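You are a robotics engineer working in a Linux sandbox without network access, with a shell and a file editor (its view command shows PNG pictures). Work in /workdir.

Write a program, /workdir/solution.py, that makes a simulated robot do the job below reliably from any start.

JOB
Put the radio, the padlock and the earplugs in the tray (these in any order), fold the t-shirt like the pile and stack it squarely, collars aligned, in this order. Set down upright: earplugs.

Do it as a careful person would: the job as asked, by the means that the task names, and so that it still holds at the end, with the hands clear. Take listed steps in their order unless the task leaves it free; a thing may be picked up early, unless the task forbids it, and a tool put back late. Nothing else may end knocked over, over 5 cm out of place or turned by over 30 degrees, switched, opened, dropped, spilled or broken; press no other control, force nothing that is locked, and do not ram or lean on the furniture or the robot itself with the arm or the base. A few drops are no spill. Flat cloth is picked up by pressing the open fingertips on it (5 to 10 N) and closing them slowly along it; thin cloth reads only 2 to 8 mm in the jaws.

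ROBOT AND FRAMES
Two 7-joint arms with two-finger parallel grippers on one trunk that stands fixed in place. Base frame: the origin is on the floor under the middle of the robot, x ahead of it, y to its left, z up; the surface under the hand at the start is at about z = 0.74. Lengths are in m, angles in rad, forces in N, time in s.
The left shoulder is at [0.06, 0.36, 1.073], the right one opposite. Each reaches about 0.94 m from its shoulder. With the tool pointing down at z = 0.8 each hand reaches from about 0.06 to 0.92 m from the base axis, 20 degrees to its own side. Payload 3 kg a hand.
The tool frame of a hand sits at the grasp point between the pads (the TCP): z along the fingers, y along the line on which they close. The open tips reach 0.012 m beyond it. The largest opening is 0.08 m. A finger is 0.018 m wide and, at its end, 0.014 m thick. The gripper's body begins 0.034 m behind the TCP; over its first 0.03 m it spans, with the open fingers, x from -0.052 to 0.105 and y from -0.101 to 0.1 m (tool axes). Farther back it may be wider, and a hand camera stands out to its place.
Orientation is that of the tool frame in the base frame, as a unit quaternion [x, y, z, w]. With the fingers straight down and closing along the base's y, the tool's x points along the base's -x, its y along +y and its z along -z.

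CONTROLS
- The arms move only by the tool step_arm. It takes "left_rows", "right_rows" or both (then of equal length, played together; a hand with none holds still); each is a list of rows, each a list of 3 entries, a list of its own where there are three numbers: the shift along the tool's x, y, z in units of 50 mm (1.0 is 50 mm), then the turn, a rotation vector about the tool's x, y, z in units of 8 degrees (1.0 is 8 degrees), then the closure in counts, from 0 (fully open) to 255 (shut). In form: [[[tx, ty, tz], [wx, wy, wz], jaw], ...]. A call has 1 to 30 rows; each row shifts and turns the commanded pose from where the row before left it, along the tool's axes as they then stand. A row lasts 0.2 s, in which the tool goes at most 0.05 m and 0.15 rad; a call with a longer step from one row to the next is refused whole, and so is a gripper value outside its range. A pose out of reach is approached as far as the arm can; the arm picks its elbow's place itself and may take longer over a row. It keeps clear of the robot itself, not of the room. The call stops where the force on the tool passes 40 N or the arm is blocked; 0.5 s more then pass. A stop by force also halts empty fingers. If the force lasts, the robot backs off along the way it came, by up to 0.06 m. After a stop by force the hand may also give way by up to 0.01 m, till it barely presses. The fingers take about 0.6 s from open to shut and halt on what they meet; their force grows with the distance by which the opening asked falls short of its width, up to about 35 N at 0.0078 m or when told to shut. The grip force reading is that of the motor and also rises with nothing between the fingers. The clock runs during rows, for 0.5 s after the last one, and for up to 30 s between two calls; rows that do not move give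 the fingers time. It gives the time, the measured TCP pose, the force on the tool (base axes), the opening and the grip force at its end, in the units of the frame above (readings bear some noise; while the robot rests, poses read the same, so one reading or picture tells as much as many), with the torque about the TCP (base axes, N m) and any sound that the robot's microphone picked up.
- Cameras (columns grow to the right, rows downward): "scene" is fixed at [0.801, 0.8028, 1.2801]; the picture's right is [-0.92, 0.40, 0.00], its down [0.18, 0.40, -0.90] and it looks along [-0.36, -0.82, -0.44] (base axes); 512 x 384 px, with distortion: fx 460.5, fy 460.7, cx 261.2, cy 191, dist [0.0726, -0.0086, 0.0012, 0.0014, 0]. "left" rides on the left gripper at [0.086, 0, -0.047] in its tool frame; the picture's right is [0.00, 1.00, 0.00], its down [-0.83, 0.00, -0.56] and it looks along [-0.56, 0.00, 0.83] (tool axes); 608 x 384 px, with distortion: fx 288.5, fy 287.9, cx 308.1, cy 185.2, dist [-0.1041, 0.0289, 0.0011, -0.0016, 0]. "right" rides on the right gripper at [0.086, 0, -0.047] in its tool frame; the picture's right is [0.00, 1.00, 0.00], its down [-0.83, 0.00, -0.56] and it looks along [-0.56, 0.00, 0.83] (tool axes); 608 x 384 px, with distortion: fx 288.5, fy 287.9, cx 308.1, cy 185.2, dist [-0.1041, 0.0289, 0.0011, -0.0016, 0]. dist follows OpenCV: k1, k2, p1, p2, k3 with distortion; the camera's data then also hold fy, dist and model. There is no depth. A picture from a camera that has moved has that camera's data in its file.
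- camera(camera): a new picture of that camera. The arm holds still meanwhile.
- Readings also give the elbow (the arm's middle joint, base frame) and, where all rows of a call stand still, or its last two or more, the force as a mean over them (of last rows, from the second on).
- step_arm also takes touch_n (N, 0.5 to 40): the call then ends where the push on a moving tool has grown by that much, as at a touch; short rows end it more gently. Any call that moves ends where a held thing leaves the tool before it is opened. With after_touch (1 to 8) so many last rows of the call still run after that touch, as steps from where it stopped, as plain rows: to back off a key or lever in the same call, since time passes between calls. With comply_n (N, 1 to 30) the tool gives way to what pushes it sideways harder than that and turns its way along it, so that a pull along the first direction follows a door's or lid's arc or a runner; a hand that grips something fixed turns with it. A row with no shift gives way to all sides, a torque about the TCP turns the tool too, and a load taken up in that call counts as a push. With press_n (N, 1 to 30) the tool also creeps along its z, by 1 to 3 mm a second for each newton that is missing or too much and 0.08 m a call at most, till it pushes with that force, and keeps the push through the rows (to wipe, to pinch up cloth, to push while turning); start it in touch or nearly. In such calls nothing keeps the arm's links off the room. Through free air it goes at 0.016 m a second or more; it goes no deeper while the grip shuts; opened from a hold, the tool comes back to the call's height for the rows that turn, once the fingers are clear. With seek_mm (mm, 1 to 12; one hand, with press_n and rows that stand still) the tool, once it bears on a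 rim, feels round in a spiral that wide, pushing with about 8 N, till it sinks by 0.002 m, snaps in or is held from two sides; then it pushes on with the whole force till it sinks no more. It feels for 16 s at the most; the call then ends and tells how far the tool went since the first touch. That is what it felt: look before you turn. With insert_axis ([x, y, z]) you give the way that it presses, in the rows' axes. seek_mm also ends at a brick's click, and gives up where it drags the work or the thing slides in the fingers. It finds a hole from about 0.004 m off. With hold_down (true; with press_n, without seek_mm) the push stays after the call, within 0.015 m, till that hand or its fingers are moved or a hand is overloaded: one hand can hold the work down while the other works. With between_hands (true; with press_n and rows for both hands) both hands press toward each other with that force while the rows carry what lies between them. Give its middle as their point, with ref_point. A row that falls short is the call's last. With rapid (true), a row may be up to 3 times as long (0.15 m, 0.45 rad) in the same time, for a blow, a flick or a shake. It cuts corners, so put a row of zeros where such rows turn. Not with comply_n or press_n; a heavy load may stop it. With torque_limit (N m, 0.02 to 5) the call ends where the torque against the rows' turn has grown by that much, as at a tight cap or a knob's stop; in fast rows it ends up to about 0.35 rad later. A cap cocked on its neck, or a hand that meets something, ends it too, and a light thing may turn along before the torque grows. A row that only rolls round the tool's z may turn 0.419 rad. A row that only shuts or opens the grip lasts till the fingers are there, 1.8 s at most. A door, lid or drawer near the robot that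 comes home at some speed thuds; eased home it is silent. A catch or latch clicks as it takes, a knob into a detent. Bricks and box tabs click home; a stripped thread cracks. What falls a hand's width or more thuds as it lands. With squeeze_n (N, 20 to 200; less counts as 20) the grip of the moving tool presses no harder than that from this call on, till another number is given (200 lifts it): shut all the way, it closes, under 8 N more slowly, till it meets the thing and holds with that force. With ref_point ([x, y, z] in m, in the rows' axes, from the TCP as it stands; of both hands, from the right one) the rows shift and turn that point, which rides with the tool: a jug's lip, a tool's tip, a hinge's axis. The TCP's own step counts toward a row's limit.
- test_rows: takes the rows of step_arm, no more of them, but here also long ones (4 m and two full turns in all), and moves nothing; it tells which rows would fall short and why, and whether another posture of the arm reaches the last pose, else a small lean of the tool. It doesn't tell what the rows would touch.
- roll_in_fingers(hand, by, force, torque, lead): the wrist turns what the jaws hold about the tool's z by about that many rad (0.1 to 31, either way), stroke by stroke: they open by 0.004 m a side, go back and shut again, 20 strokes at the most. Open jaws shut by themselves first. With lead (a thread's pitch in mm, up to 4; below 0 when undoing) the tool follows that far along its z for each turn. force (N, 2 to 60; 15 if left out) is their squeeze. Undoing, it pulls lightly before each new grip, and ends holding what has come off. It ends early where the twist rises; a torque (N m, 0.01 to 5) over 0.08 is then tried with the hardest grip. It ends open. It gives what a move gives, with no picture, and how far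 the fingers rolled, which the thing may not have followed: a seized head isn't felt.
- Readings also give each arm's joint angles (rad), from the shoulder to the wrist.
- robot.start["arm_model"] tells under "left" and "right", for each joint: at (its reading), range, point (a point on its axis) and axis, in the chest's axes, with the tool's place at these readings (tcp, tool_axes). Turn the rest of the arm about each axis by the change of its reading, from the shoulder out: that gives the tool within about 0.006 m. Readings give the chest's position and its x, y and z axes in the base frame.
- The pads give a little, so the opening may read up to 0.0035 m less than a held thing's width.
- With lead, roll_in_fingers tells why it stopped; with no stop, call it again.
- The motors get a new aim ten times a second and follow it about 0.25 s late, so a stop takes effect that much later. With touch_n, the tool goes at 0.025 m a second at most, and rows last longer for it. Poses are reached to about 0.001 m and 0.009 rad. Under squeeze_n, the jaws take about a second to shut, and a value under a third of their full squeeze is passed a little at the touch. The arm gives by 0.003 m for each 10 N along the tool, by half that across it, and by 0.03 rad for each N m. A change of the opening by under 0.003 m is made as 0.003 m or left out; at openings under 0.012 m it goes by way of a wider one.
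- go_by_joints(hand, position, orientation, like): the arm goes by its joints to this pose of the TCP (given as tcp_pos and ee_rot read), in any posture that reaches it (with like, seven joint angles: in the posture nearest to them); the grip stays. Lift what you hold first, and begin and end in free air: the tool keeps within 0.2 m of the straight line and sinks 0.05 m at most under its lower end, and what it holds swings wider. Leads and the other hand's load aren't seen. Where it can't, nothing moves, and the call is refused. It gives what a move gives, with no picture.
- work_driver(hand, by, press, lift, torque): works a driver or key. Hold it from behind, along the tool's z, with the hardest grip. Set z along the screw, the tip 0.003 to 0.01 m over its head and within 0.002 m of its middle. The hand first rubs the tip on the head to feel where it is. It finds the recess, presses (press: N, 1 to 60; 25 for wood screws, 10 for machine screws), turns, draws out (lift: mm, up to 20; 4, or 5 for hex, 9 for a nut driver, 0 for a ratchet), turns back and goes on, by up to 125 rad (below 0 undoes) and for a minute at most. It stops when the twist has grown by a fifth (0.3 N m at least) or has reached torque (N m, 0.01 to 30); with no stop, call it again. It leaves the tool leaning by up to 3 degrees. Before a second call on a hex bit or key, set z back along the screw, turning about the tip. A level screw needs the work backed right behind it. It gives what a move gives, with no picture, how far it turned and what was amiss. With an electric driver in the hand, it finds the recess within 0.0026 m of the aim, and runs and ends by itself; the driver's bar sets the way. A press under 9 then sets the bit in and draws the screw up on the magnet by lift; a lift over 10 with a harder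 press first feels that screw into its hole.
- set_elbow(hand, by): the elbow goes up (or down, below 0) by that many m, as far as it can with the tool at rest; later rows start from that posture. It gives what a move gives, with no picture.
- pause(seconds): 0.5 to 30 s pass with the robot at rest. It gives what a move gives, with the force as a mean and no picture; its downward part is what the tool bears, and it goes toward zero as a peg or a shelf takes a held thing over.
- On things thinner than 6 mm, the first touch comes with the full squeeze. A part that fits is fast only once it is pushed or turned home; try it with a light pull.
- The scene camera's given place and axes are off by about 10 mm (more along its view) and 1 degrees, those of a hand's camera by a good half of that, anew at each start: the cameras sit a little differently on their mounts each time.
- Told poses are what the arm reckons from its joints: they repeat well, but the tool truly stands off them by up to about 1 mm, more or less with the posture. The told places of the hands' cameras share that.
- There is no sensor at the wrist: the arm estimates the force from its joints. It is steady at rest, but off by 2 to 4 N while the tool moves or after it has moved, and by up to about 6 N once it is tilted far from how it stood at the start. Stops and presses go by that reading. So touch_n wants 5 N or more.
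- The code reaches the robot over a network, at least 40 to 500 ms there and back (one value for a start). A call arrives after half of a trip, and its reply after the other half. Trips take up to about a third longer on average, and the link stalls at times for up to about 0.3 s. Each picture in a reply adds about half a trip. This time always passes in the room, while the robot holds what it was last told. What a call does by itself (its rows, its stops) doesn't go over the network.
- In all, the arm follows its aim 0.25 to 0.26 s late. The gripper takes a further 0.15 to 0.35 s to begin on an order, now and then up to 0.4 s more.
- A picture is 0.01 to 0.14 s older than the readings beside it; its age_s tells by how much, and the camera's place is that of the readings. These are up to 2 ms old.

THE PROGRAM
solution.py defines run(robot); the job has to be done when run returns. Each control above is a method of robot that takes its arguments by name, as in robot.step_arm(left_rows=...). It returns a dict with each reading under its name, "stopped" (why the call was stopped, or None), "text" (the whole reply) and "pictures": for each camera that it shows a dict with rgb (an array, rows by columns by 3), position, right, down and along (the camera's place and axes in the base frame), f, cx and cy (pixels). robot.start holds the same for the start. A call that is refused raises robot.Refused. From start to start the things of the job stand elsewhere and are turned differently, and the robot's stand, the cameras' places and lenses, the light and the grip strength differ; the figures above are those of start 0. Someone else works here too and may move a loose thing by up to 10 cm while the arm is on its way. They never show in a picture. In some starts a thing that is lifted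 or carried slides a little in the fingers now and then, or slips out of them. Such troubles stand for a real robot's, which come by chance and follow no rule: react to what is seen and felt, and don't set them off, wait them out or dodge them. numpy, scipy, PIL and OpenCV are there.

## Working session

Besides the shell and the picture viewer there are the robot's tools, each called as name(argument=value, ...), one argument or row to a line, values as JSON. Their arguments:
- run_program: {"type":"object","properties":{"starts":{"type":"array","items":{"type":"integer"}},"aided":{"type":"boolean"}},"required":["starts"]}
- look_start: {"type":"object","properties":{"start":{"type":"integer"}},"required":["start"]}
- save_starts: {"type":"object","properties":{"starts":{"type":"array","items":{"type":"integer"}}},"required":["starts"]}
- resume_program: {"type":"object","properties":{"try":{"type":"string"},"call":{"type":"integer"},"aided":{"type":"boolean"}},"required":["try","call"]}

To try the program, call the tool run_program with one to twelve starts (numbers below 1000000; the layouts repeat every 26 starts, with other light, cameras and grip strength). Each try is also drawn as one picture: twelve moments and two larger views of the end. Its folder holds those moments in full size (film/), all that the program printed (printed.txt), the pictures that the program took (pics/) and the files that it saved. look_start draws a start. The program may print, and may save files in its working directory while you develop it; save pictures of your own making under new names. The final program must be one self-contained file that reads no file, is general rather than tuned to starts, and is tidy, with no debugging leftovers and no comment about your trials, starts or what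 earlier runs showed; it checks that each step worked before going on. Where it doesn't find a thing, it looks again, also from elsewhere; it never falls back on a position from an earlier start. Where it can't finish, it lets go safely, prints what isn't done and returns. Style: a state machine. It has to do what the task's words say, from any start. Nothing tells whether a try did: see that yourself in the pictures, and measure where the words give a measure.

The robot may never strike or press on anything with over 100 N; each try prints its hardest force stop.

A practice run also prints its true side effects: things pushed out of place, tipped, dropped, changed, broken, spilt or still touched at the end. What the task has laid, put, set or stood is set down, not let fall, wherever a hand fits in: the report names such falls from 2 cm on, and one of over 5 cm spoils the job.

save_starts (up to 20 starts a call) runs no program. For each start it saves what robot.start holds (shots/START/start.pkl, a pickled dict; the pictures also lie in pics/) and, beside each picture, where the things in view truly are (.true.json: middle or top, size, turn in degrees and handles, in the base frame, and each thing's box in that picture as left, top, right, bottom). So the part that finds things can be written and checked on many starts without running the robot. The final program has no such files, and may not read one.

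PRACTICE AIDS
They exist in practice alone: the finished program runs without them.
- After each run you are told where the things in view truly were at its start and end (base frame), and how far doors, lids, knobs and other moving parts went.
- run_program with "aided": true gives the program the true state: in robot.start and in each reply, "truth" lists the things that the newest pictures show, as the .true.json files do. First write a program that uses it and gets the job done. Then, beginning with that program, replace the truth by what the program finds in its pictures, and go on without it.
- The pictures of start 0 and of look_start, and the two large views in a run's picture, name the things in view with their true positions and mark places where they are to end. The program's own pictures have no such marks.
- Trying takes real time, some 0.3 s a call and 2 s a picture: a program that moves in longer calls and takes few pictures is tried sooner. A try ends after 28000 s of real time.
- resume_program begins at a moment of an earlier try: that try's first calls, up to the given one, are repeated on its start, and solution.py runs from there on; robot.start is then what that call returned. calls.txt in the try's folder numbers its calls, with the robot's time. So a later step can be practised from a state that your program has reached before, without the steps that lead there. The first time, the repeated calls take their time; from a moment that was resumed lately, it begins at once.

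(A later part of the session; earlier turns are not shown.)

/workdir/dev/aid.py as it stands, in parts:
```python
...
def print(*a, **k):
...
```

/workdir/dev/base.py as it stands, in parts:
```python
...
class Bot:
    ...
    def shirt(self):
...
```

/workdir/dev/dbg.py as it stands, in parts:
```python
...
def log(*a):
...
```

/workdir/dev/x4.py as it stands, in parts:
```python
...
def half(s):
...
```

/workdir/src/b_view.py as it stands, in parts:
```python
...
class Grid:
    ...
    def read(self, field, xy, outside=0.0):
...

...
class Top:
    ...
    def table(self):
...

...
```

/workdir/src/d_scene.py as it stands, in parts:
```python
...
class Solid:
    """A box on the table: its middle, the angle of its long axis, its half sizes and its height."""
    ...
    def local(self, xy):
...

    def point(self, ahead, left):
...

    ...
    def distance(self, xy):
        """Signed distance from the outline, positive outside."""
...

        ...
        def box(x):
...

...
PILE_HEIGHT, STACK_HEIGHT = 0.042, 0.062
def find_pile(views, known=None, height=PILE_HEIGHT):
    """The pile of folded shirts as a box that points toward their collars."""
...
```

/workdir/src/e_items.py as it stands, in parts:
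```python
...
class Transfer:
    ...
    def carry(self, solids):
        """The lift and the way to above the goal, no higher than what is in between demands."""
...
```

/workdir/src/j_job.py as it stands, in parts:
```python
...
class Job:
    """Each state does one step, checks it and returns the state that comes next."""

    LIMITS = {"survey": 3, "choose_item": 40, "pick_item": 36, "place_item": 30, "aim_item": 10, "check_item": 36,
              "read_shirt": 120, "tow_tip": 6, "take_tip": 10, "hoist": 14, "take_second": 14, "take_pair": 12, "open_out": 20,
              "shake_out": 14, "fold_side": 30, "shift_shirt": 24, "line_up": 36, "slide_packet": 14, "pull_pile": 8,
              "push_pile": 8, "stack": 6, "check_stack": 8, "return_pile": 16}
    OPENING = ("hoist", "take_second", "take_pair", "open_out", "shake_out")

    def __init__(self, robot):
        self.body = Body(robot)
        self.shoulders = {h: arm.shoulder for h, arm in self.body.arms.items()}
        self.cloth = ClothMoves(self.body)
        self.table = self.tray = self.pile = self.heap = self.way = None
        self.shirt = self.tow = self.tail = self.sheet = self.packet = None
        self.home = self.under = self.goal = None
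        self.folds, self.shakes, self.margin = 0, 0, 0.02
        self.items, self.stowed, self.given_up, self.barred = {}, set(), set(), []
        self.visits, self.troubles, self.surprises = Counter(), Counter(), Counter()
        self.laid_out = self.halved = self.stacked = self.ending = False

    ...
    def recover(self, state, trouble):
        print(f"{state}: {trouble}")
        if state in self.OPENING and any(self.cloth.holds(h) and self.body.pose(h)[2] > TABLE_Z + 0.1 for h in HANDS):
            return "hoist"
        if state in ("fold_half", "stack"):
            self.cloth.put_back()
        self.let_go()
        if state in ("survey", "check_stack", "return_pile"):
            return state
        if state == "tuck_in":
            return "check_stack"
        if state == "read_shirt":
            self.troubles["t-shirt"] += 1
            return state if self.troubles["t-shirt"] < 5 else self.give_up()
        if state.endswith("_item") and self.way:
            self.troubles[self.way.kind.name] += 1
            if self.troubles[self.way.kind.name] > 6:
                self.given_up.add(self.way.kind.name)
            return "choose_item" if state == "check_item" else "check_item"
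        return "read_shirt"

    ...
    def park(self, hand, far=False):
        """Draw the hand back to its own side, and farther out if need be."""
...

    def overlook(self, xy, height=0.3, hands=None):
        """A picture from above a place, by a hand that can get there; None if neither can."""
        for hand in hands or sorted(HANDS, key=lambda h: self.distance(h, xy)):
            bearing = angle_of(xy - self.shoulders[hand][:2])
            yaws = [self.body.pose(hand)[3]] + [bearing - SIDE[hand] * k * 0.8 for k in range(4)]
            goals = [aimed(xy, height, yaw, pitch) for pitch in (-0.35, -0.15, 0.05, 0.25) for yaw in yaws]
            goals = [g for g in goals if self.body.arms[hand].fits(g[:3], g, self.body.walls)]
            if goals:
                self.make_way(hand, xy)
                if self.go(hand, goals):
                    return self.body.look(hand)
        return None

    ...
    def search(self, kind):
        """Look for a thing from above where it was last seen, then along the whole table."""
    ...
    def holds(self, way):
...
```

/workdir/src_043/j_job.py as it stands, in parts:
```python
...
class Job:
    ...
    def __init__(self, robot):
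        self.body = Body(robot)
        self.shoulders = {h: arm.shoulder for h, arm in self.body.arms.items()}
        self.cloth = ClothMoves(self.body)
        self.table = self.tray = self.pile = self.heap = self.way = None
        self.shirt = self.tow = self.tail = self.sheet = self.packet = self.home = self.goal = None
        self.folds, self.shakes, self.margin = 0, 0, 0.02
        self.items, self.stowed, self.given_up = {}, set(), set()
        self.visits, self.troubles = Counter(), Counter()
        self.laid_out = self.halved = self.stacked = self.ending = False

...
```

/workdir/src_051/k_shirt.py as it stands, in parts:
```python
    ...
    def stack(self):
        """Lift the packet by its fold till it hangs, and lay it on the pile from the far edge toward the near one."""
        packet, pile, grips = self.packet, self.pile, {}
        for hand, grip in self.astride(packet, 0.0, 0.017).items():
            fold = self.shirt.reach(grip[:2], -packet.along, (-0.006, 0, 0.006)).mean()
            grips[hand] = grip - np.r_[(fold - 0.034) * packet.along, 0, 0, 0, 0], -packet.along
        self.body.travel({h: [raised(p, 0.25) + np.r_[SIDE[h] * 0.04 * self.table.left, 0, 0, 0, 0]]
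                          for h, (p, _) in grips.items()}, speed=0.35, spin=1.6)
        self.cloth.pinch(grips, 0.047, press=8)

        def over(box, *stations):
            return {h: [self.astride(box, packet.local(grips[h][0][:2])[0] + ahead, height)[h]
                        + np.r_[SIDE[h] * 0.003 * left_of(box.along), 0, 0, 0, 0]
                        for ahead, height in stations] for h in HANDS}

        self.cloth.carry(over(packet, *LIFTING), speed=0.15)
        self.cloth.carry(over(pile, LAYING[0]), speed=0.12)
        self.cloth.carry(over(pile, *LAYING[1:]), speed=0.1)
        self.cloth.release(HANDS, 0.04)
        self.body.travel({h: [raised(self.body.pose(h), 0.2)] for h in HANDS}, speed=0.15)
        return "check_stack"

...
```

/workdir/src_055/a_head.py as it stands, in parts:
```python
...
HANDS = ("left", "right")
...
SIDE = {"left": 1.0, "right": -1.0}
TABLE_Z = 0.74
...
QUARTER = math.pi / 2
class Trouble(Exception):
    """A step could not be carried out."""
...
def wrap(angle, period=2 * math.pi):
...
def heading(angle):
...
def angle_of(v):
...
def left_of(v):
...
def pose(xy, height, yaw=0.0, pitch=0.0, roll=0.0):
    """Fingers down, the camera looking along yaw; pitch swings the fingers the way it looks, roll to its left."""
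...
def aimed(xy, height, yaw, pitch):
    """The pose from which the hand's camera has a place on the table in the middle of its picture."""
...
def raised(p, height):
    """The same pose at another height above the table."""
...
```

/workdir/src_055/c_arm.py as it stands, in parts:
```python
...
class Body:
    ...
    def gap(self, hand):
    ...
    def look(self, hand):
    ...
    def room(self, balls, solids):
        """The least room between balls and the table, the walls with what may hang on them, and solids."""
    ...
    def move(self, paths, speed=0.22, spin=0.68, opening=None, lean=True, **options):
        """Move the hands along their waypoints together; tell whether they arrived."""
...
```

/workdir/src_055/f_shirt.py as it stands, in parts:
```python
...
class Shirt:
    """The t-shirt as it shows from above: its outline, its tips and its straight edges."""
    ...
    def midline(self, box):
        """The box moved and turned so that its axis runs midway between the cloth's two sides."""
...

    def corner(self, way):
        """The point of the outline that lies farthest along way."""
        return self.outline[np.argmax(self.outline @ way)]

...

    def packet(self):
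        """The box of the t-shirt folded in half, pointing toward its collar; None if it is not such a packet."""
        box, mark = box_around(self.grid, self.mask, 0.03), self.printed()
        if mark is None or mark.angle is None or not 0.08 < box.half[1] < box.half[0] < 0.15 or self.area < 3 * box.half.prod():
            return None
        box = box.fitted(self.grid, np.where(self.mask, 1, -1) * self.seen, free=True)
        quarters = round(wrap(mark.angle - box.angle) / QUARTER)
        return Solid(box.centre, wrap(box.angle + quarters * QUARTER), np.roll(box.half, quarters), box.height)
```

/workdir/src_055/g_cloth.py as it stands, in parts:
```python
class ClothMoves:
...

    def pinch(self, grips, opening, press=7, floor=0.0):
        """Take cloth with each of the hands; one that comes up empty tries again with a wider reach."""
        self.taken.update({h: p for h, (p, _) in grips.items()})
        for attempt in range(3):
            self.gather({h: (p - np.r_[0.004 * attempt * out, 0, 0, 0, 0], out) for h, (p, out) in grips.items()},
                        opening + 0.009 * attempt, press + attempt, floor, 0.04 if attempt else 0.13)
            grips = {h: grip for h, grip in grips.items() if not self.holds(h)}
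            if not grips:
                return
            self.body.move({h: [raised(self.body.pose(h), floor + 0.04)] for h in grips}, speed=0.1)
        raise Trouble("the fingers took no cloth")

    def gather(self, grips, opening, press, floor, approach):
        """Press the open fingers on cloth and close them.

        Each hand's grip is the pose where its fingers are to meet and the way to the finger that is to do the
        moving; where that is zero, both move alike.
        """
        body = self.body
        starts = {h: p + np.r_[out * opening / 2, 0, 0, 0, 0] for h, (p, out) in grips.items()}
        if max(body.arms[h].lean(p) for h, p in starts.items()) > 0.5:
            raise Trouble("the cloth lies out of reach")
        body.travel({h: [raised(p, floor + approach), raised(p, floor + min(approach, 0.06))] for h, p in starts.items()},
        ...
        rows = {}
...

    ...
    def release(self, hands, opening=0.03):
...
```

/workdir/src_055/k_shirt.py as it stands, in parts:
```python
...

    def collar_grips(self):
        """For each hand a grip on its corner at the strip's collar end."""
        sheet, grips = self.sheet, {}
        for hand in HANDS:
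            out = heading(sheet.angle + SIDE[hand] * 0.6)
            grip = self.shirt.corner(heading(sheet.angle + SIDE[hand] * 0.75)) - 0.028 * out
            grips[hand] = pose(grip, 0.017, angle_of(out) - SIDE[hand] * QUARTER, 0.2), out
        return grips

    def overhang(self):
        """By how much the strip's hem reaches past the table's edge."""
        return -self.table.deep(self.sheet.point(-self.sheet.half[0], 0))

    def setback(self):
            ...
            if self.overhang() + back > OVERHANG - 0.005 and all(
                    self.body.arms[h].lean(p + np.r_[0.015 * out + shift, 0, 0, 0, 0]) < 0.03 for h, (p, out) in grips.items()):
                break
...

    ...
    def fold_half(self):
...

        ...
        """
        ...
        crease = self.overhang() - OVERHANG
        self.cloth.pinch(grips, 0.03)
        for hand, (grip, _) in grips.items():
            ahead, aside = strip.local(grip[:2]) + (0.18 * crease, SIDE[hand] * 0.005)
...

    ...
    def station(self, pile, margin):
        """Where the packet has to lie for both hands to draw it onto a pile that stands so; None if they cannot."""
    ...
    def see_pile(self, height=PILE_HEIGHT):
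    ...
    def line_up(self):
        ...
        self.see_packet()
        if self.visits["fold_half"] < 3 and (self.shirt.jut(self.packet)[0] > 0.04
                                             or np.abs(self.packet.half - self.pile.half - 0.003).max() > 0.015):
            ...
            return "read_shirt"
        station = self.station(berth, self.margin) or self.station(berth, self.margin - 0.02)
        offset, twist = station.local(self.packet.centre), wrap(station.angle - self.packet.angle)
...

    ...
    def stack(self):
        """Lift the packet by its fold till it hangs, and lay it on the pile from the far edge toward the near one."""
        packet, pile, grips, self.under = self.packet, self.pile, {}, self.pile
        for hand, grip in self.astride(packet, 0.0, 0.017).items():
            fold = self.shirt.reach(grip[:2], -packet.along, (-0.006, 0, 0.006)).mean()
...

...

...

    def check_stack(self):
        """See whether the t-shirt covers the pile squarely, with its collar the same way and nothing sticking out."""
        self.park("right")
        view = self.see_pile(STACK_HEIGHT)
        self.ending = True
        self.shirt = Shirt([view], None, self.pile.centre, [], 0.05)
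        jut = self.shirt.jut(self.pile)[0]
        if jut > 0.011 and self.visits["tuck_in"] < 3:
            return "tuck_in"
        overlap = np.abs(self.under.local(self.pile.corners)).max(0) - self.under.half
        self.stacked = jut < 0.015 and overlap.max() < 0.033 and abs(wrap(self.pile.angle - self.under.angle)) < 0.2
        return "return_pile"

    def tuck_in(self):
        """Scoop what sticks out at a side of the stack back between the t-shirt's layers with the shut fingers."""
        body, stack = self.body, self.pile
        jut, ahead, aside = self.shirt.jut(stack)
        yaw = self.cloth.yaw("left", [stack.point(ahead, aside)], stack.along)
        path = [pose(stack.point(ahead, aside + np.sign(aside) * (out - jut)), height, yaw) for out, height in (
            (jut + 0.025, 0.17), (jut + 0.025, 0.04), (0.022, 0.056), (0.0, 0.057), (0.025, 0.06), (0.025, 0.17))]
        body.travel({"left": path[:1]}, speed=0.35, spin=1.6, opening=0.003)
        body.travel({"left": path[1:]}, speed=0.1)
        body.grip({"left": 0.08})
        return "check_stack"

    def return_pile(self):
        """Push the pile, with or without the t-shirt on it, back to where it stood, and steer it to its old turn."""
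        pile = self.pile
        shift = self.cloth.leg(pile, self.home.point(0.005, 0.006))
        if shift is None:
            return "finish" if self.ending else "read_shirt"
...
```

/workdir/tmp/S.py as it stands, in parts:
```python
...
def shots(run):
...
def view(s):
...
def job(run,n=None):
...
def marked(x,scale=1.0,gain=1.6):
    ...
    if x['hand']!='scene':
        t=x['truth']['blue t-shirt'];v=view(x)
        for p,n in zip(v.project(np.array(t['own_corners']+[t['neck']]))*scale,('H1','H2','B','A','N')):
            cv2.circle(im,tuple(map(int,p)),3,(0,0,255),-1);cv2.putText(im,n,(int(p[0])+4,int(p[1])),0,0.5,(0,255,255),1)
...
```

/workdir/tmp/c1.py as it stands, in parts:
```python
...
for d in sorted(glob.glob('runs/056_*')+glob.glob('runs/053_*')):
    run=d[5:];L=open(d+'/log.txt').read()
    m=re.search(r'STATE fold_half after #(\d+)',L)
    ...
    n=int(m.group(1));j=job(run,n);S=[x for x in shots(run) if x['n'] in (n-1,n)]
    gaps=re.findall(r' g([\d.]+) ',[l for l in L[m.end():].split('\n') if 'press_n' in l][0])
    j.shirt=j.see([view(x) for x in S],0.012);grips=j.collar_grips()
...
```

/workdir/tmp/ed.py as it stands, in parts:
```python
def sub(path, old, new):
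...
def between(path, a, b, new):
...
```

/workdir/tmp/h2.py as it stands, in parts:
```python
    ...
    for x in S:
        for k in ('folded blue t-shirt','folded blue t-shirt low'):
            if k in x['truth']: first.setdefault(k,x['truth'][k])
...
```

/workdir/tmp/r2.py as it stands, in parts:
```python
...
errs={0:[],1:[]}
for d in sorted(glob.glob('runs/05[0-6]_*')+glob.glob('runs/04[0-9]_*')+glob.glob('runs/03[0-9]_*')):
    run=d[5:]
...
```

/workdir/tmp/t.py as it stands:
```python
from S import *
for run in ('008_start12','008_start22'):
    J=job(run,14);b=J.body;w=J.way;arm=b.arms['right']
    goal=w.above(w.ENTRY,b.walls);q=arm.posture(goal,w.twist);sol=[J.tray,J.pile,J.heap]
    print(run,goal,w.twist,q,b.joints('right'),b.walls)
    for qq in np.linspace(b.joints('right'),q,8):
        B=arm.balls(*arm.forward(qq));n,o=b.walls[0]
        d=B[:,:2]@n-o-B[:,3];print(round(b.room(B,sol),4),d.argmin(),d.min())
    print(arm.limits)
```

```bash
cd /workdir; export PYTHONPATH=$PYTHONPATH:tmp; cat > tmp/c2.py <<'E'
from S import *
import re,ast
for d in sorted(glob.glob('runs/04[0-9]_*')+glob.glob('runs/05[0-9]_*')):
    run=d[5:]
    try: L=open(d+'/log.txt').read()
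    except: continue
    m=re.search(r'STATE stack after #(\d+)',L)
    if not m: continue
    rest=L[m.end():].split('STATE')[0].split('\n')
    k=[i for i,l in enumerate(rest) if 'press_n' in l]
    if not k: continue
    gaps=[re.findall(r' g([\d.]+) ',l) for l in rest[k[-1]:k[-1]+4]]
    try:
        S=shots(run);i=[x['state'] for x in S].index('check_stack')
    except: continue
    out=[]
    for x in (S[max(0,i-1)],S[i]):
        t=x['truth']['blue t-shirt'];C=np.array(t['corners'])[:,:2];c=np.array(t['centre'][:2]);n=np.array(t['neck'][:2])
        if x is S[i]:
            p=x['truth']['folded blue t-shirt'];b=Solid(p['centre'][:2],np.radians(p['yaw']+90),(0,0),0)
        else: b=Solid(c,angle_of(n-c),(0,0),0)
        K=np.array(t['own_corners']);out.append(np.round(1000*np.c_[b.local(K[:2,:2]),K[:2,2]-TABLE_Z]).astype(int).ravel())
    print(run.ljust(13),' '.join('/'.join(g) for g in gaps).ljust(34),out[0],out[1])
E
python3 tmp/c2.py
```

```text
040_start12   6.7/8.1 5.4/7.6 5.4/7.4 5.4/7.4    [122  10  14 120 -49   7] [111  29  55 113 -33  51]
042_start19   7.4/6.7 7.0/6.7 7.0/6.4 7.0/6.4    [119  44   9 107 -44   6] [104  53  51  97 -39  47]
043_start30   8.8/7.5 8.1/7.3 8.0/7.3 8.1/7.3    [ 95  26  15  87 -36   8] [ 81  33  56  72 -29  51]
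043_start31   8.2/7.0 7.9/6.7 7.9/6.5 7.9/6.5    [108  33  14  84  -9  11] [97 37 52 65 -8 53]
043_start32   7.0/8.7 6.9/8.2 6.8/8.0 6.8/7.7    [120  33   7  76  -7  11] [128  45  42  89   1  53]
043_start33   8.0/7.3 7.7/7.0 7.7/7.0 7.7/7.0    [106  21  11  79 -16   8] [128  25  45  96 -17  56]
043_start39   7.0/7.3 6.7/7.0 6.7/6.7 6.7/6.4    [128  42   7  85 -11  11] [121  42  46  73 -14  57]
044_start33   8.0/8.0 7.7/7.3  7.7/7.3           [104  24  50  72 -11  50] [104  24  50  72 -11  50]
045_start33   7.7/7.7 7.3/6.6 7.3/6.6 7.3/6.3    [105  30  50  74  -8  48] [105  30  50  74  -8  48]
046_start33   8.0/8.0 7.7/7.7  7.7/7.3           [140  38  36 117  -3  50] [140  38  36 117  -3  50]
047_start33   8.0/7.0 7.7/6.6  7.7/6.6           [118  42  53  85 -28  49] [118  42  53  85 -28  49]
048_start33   8.0/8.4 8.0/7.7  8.0/7.7           [112  34  49  68 -24  64] [112  34  49  68 -24  64]
050_start33   7.3/7.0 7.0/7.0  7.0/6.6           [118  38  53  79 -19  50] [118  38  53  79 -19  50]
051_start33   8.0/7.3 7.7/6.3 7.7/6.3 7.7/6.3    [117  39  52  93 -39  48] [117  39  52  93 -39  48]
052_start33   8.0/8.0 7.7/7.3 7.7/7.3 7.7/7.3    [118  36  54  78 -20  51] [118  36  54  78 -20  51]
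053_start52   7.4/7.7 7.0/7.2 7.0/7.2 7.0/7.2    [130  74   8 100 -44  11] [133  49  42 105 -68  57]
053_start53   8.6/8.2 7.7/7.8 7.6/7.7 7.6/7.7    [ 98  27  14  87 -26  12] [112  55  55  86 -41  59]
053_start54   7.0/6.5 6.5/5.2 6.1/5.2 6.1/5.2    [114  31  10  83 -14   9] [125  61  46 107 -46  51]
053_start55   7.4/4.2 7.0/3.8 7.0/3.8 7.0/3.8    [129  72   3  79  -8  12] [132  66  47 110 -63  54]
053_start60   8.5/7.4 7.4/7.0 7.4/7.0 7.4/6.7    [130  52   7 101 -36   8] [129  49  47 106 -41  51]
053_start61   7.9/8.1 7.5/7.5 7.5/7.3 7.5/7.3    [115  24  11  72 -14   9] [125  46  51 112 -55  52]
054_start68   7.2/8.0 7.0/8.0 7.0/8.0 7.0/7.8    [113  21  12  65 -19   8] [110  36  54  50 -23  50]
054_start70   8.6/7.8 8.2/7.0 7.8/6.8 7.8/6.8    [124  15  15 117 -44  15] [124  36  53 115 -47  59]
056_start100  7.9/8.8 7.7/8.4 7.7/8.1 7.7/8.1    [99 35 15 72 -3 15] [104  47  51  92 -66  49]
056_start102  8.1/7.8 7.5/7.8 7.5/7.3 7.5/7.3    [ 99  12  10  83 -42  13] [107  41  57  76 -49  55]
056_start103  7.8/6.4 7.0/6.3 7.0/6.2 7.0/5.0    [124  60   7  88 -63   6] [104  72  51  78 -51  53]
056_start121  7.9/7.9 7.5/7.5 7.5/7.5 7.5/7.5    [ 77   1   8  77 -28  14] [101  61  48  61   1  64]
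056_start82   8.3/7.0 7.5/6.7 7.5/6.5 7.5/6.5    [ 94  39   6  73 -47  13] [ 90  39  50  78 -53  51]
056_start84   7.4/8.7 7.2/6.8 7.2/3.9 7.2/4.0    [114  54   8  80  -9  13] [ 115   36   51   94 -137   23]
056_start89   7.5/7.5 7.4/7.2 7.4/7.2 7.4/7.2    [111  38   9 102 -36  12] [113  61  49 117 -46  53]
056_start93   7.2/7.5 6.9/7.2 6.9/7.2 6.9/7.2    [102   2   9  95 -39   5] [ 86  22  61  75 -25  49]
056_start97   7.8/8.4 7.5/7.5 7.5/7.5 7.5/7.2    [111  46  13 109 -39  12] [113  49  60  89 -46  61]
056_start98   8.5/6.7 7.8/6.7 7.8/6.7 7.8/6.7    [ 81  82  12  76 -34   7] [ 85  64  50  85 -35  53]
```

```bash
cd /workdir; export PYTHONPATH=$PYTHONPATH:tmp; python3 - <<'E'
from ed import *
between(K,'''    def collar_grips(self):''','''    def overhang(self):''','''    def collar_grips(self):
        """For each hand a grip on its corner at the strip's collar end, so far out that both hands have room."""
        strip, outline, grips = self.shirt.midline(self.sheet), self.shirt.outline, {}
        for hand in HANDS:
            ahead, aside = (strip.local(outline) * (1, SIDE[hand])).T
            corner = outline[np.argmax(ahead + 0.93 * aside + 3 * np.minimum(aside - 0.083, 0))]
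            out = heading(strip.angle + SIDE[hand] * 0.6)
            grips[hand] = pose(corner - 0.03 * out, 0.017, angle_of(out) - SIDE[hand] * QUARTER, 0.2), out
        return grips

''')
sub(K,'p + np.r_[0.015 * out + shift','p + np.r_[0.019 * out + shift')
sub(K,'''        self.cloth.pinch(grips, 0.03)
        for hand, (grip, _) in grips.items():''','''        self.cloth.pinch(grips, 0.038, least=0.0023)
        for hand, (grip, _) in grips.items():''')
between(G,'''    def pinch(self''','''    def gather(''','''    def pinch(self, grips, opening, press=7, floor=0.0, least=0.0):
        """Take cloth with each of the hands; one that gets none, or less than so thick, tries again with a wider reach."""
        body = self.body
        self.taken.update({h: p for h, (p, _) in grips.items()})
        for attempt in range(3):
            self.gather({h: (p - np.r_[0.004 * attempt * out, 0, 0, 0, 0], out) for h, (p, out) in grips.items()},
                        opening + 0.009 * attempt, press + attempt, floor, 0.04 if attempt else 0.13)
            grips = {h: grip for h, grip in grips.items() if not self.holds(h) or attempt == 0 and body.gap(h) < least}
            if not grips:
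                return
            body.move({h: [raised(body.pose(h), floor + 0.04)] for h in grips}, speed=0.1, opening=opening)
        raise Trouble("the fingers took no cloth")

''')
between(F,'''    def corner(self, way):''','''    def packet(self):''','''    def jut(self, box, side):
        """By how much the cloth sticks out beyond the run of a box's left or right side."""
        reach = self.reach(box.centre, side * left_of(box.along), np.linspace(-1.1, 1.1, 54) * box.half[0])
        return reach.max() - np.median(reach[8:-8])

''')
between(K,'''        if self.visits["fold_half"] < 3 and''','''        station = self.station(berth, self.margin) or''','''        if self.refolds < 2 and (max(self.shirt.jut(self.packet, side) for side in (1, -1)) > 0.027
                                 or np.abs(self.packet.half - self.pile.half - 0.003).max() > 0.015):
            return self.refold("the t-shirt is not folded like the pile")
''')
between(K,'''    def check_stack(self):''','''    def return_pile(self):''','''    def check_stack(self):
        """See from above each side whether the t-shirt covers the pile squarely, collar on collar, with nothing sticking out."""
        pile = self.pile
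        self.park("right")
        views = {side: self.overlook(pile.point(0.06, side * 0.12), 0.38, ["left"], pile.angle) or self.body.look("left")
                 for side in (1, -1)}
        stack = find_pile(views.values(), pile, STACK_HEIGHT)
        if stack:
            jut = max(Shirt([view], None, stack.centre, [], 0.05).jut(stack, side) for side, view in views.items())
            overlap = np.abs(pile.local(stack.corners)).max(0) - pile.half
            self.stacked = jut < 0.017 and overlap.max() < 0.035 and abs(wrap(stack.angle - pile.angle)) < 0.2
            self.pile = stack
        self.ending = self.stacked or self.refolds >= 2
        return "return_pile" if self.ending else "unstack"

    def unstack(self):
        """Lift a t-shirt that lies badly off the pile and put it back where it was taken."""
        yaw, grip, rest = self.table.yaw - QUARTER, self.pile.point(0.03, -0.03), self.packet.point(-0.06, 0)
        self.cloth.pinch({"left": (pose(grip, 0.017, yaw), np.zeros(2))}, 0.04, floor=PILE_HEIGHT)
        self.cloth.carry({"left": [pose(grip, 0.46, yaw), pose(rest, 0.46, yaw), pose(rest, 0.05, yaw)]})
        self.cloth.release(["left"])
        self.see_pile()
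        return self.refold("the t-shirt did not lie neatly on the pile")

    def refold(self, reason):
        print(f"Folding again: {reason}")
        self.refolds, self.halved, self.sheet = self.refolds + 1, False, None
        return "read_shirt"

''')
sub(K,'''        packet, pile, grips, self.under = self.packet, self.pile, {}, self.pile
''','''        packet, pile, grips = self.packet, self.pile, {}
''')
sub(J,'self.home = self.under = self.goal = None','self.home = self.goal = None')
sub(J,'self.folds, self.shakes, self.margin = 0, 0, 0.02','self.folds, self.shakes, self.refolds, self.margin = 0, 0, 0, 0.02')
sub(J,'''        if state == "tuck_in":
            return "check_stack"
''','''        if state == "unstack":
            self.halved, self.sheet = False, None
''')
sub(J,'''"push_pile": 8, "stack": 6, "check_stack": 8, "return_pile": 16}''','''"push_pile": 12, "fold_half": 8, "stack": 8, "check_stack": 8, "return_pile": 30}''')
sub(J,'''"slide_packet": 14, "pull_pile": 8,''','''"slide_packet": 18, "pull_pile": 10,''')
sub(J,'''"fold_side": 30, "shift_shirt": 24, "line_up": 36,''','''"fold_side": 36, "shift_shirt": 24, "line_up": 48,''')
between(J,'''    def overlook(self''','''            goals = [aimed(''','''    def overlook(self, xy, height=0.3, hands=None, facing=None):
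        """A picture from above a place, by a hand that can get there; None if neither can."""
        for hand in hands or sorted(HANDS, key=lambda h: self.distance(h, xy)):
            bearing = angle_of(xy - self.shoulders[hand][:2])
            yaws = [self.body.pose(hand)[3] if facing is None else facing] + [bearing - SIDE[hand] * k * 0.8 for k in range(4)]
''')
E
grep -n "views" src/d_scene.py | sed -n 1,40p | grep -n "find_pile\|for v in views\|for view" ; cat > tmp/c3.py <<'E'
from S import *
import re
for d in sorted(glob.glob('runs/05[3-6]_*')+glob.glob('runs/043_*')):
    run=d[5:];L=open(d+'/log.txt').read()
    m=re.search(r'STATE stack after #(\d+)',L)
    if not m: continue
    n=int(m.group(1));j=job(run,n);S=shots(run)
    pk=[x for x in S if x['n']<=n][-1];v=view(pk)
    sh=Shirt([v], j.table, j.packet.centre, [j.tray, j.pile], 0.015)
    out=[round(1000*sh.jut(j.packet,s)) for s in (1,-1)],np.round(1000*(j.packet.half-j.pile.half-0.003))
    cs=[x for x in S if x['state']=='check_stack']
    if cs:
        v=view(cs[0]);st=find_pile([v],j.pile,STACK_HEIGHT)
        if st:
            sh=Shirt([v],None,st.centre,[],0.05)
            out+=[round(1000*sh.jut(st,s)) for s in (1,-1)],np.round(1000*(np.abs(j.pile.local(st.corners)).max(0)-j.pile.half)),round(st.angle-j.pile.angle,2)
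    print(run,*out)
E
python3 tmp/c3.py
```

```text
2:11:        for view in views:
4:110:    for view in views:
7:146:        tops = [v.top(grid, floor + 0.5 * self.height, table.covers(grid)) for v in views]
12:226:def find_pile(views, known=None, height=PILE_HEIGHT):
14:239:    marks = [lettering(top, face) for top in (v.top(close, height) for v in views) if top.seen[face].mean() > 0.8]
043_start30 [3, 4] [-6.  2.] [3, 7] [14. 12.] 0.0
043_start31 [3, 11] [-7.  1.] [3, 10] [12. 11.] 0.01
043_start32 [6, 4] [-2.  1.] [3, 4] [20. 12.] 0.01
043_start33 [3, 5] [-4.  1.] [4, 4] [32. 13.] -0.04
043_start39 [4, 17] [1. 4.] [3, 16] [22.  8.] 0.01
053_start52 [3, 3] [-0.  9.] [4, 2] [ 9. 18.] -0.05
053_start53 [3, 4] [3. 5.] [3, 7] [ 7. 12.] 0.01
053_start54 [2, 2] [2. 2.] [6, 4] [ 7. 13.] 0.0
053_start55 [2, 5] [2. 6.] [0, 0] [ 5. 17.] -0.0
053_start60 [1, 3] [3. 4.] [8, 4] [ 9. 14.] 0.0
053_start61 [8, 4] [-0.  3.] [4, 1] [ 7. 12.] -0.02
054_start68 [4, 7] [ 2. -6.] [3, 3] [13.  5.] -0.01
054_start70 [4, 5] [ 4. -2.] [5, 4] [11.  6.] -0.01
056_start100 [1, 7] [ 1. -0.] [6, 1] [ 9. 12.] 0.01
056_start102 [3, 6] [3. 6.] [4, 2] [12. 20.] -0.02
056_start103 [1, 2] [ 4. 10.] [6, 3] [ 9. 20.] 0.01
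056_start121 [1, 2] [3. 4.] [9, 2] [12. 23.] 0.02
056_start82 [8, 2] [-0.  6.] [4, 4] [14. 17.] -0.01
056_start84 [2, 10] [-1. -2.] [4, 10] [12. 17.] -0.03
056_start89 [2, 2] [1. 1.] [4, 7] [14. 18.] 0.06
056_start93 [3, 2] [-5. -1.] [5, 3] [14. 15.] 0.0
056_start97 [3, 3] [-13.   1.] [11, 9] [ 6. 11.] -0.01
056_start98 [4, 2] [6. 0.] [4, 6] [10. 10.] 0.0
```

```bash
cd /workdir && ls && cat build.sh && wc -l src/*.py && cat dev/t.py && cat dev/dbg.py
```

```text
__pycache__
build.sh
dev
pics
runs
shots
solution.py
src
src_015
src_036
src_038
src_040
src_043
src_051
src_053
src_055
start0
tmp
#!/bin/bash
# build.sh [extra python appended after the dev hooks] ; build.sh final
cd /workdir
if [ "$1" = final ]; then cat src/*.py > solution.py; else cat src/*.py dev/dbg.py > solution.py; for a in "$@"; do if [ -f "$a" ]; then cat "$a"; else echo "$a"; fi >> solution.py; done; fi
python3 -m py_compile solution.py && echo built
   130 src/a_head.py
   235 src/b_view.py
   272 src/c_arm.py
   252 src/d_scene.py
   119 src/e_items.py
   125 src/f_shirt.py
   160 src/g_cloth.py
   312 src/j_job.py
   480 src/k_shirt.py
     4 src/z_run.py
  2089 total

def T(s, tag=""):
    t = s.body.robot.truth.get("blue t-shirt")
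    if t and s.table and "own_corners" in t:
        K = np.array(t["own_corners"] + [t["neck"]])
        log("   SHIRT", tag, np.c_[K[:, :2], K[:, 2] - TABLE_Z].round(3).tolist(), "open", t["lies_open"], "top", t["top_z"], "c", t["centre"][:2], "PILE", [(x["centre"][:2], x["yaw"]) for k, x in sorted(s.body.robot.truth.items()) if k.startswith("folded")])
_step2 = Job.step
def step2_(s, state):
    nxt = _step2(s, state)
    B = lambda b: (b.centre.round(3), (2 * b.half).round(3), round(b.angle, 3)) if isinstance(b, Solid) else b
    if state in ("read_shirt", "line_up", "check_stack", "return_pile"):
        try:
            T(s, "-> " + nxt)
            log("   area", s.shirt and round(s.shirt.area, 4), "sheet", B(s.sheet), "packet", B(s.packet), "pile", B(s.pile), "goal", B(getattr(s, "goal", None)), s.stacked)
        except Exception as e: log("dbg", repr(e))
    if time.time() - T0 > CAP and nxt not in ("stack", "check_stack", "return_pile") or time.time() - T0 > CAP + 450: return "finish"
    return nxt
Job.step = step2_
CAP = 3300
Job.margin = 0.02; Job.home = Job.goal = Job.tail = None; Job.shakes = 0; Job.laid_out = Job.ending = Job.halved = False
SLIPS = {}; CARRIES = Counter()
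_carry = ClothMoves.carry
def carry_(s, paths, **o):
    spy = s.body.robot
    CARRIES[spy.state] += 1
    for (x, y), (state, nth, hand) in SLIPS.items():
        if np.linalg.norm(np.array(HOME0[0]) - (x, y)) < 0.03 and (spy.state, CARRIES[spy.state]) == (state, nth):
            log("FORCED SLIP", hand)
            s.body.jaws[hand] = 150
            s.body.move(paths, **o)
            s.body.grip({hand: 0.0})
            raise Trouble("the cloth left the fingers")
    return _carry(s, paths, **o)
ClothMoves.carry = carry_
HOME0 = []
_survey = Job.survey
def survey_(s):
    r = _survey(s); HOME0[:] = [s.pile.centre]; return r
Job.survey = survey_
Job.barred = []


# ======================================================= development only
import pickle, os, traceback
LOG = open("log.txt", "w")
T0 = time.time()
SHOTS = []
np.set_printoptions(precision=3, suppress=True, linewidth=200)
def log(*a):
    print(*a, file=LOG, flush=True)
class Spy:
    def __init__(s, r, n=0):
        s.r = r; s.start = r.start; s.Refused = r.Refused; s.n = n; s.truth = {}; s.state = ""
    def __getattr__(s, name):
        f = getattr(s.r, name)
        def call(**k):
            s.n += 1
            res = f(**k)
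            for t in res.get("truth") or []: s.truth[t["name"] + (" low" if t["name"].startswith("folded") and t["centre"][2] < 0.76 else "")] = t
            if name != "camera":
                rows = [v for kk, v in k.items() if kk.endswith("_rows")]
                opts = {kk: v for kk, v in k.items() if not kk.endswith("_rows") and kk not in ("position", "like", "orientation")}
                log(f"  #{s.n} [{res['clock']:.1f}|{time.time()-T0:.0f}] {name[:4]} n={len(rows[0]) if rows else ''} {opts or ''}", *[
                    f"{h[0]}:{np.round(res[h+'_tcp_pos'],3)} g{res[h+'_finger_gap']*1000:.1f} F{np.round(res[h+'_contact_force'],0)}" for h in HANDS if h + "_rows" in k or not rows],
                    (res["stopped"] or "")[:70])
            return res
        return call
_view = Body.view
def view_(s, picture, hand):
    v = _view(s, picture, hand)
    ok, png = cv2.imencode(".png", v.rgb)
    pic = {k: x for k, x in picture.items() if k != "rgb"}
    SHOTS.append(dict(state=s.robot.state, n=s.robot.n, hand=hand, pic=pic, png=png, gap=s.gap(hand), clear=np.packbits(v.clear), mount=s.mounts[hand], truth=dict(s.robot.truth)))
    with open("shots.pkl", "ab") as f: pickle.dump(SHOTS[-1], f)
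    log(f"  #{s.robot.n} look {hand} shot {len(SHOTS)-1}")
    return v
Body.view = view_
def plain(o):
    if isinstance(o, Counter): return o
    if isinstance(o, dict): return {k: plain(v) for k, v in o.items() if k not in ("robot", "pictures")}
    if isinstance(o, (list, tuple)): return type(o)(plain(v) for v in o)
    if type(o).__name__ == "Kind": return {"__kind__": o.name}
    if type(o).__name__ == "View": return None
    if hasattr(o, "__dict__") and type(o).__name__ in globals(): return {"__class__": type(o).__name__, **plain(o.__dict__)}
    return o
def unplain(o):
    if isinstance(o, Counter): return o
    if isinstance(o, dict):
        if "__kind__" in o: return [k for k in ITEMS if k.name == o["__kind__"]][0]
        d = {k: unplain(v) for k, v in o.items() if k != "__class__"}
        if "__class__" in o:
            if o["__class__"] not in globals(): return None
            x = object.__new__(globals()[o["__class__"]]); x.__dict__.update(d); return x
        return d
    if isinstance(o, (list, tuple)): return type(o)(unplain(v) for v in o)
    return o
_step = Job.step
def step_(s, state):
    spy = s.body.robot
    spy.state = state
    log(f"STATE {state} after #{spy.n} cpu {time.process_time():.1f}")
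    import zlib
    with open(f"state_{spy.n}.pkl", "wb") as f: f.write(zlib.compress(pickle.dumps((state, plain(s))), 1))
    if state in STOP_AT: return "finish"
    return _step(s, state)
Job.step = step_
_rec = Job.recover
def rec_(s, state, trouble):
    log("TROUBLE", state, trouble, "line", traceback.extract_tb(trouble.__traceback__)[1].lineno)
    return _rec(s, state, trouble)
Job.recover = rec_
STOP_AT = ()
RESUME = None
BENCH = {}
def run(robot):
    global RESUME
    if BENCH and robot.start["clock"] > 0:
        RESUME = BENCH[min(BENCH, key=lambda c: abs(c - robot.start["clock"]))]
    if RESUME and "arm_model" not in robot.start or RESUME and robot.start["clock"] > 0:
        import zlib
        path, n, first = RESUME[:3]
        state, data = pickle.loads(zlib.decompress(open(f"/workdir/runs/{path}/state_{n}.pkl", "rb").read()))
        job = unplain(data); job.cloth = ClothMoves(job.body); job.body.robot = Spy(robot, RESUME[3] if len(RESUME) > 3 else n)
        if len(RESUME) > 3:
            job.body.reply = robot.start; job.body.jaws = {h: 255 if job.body.gap(h) < 0.01 else job.body.counts(job.body.gap(h)) for h in HANDS}
        job.run(first or state)
    else:
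        Job(Spy(robot)).run()
```

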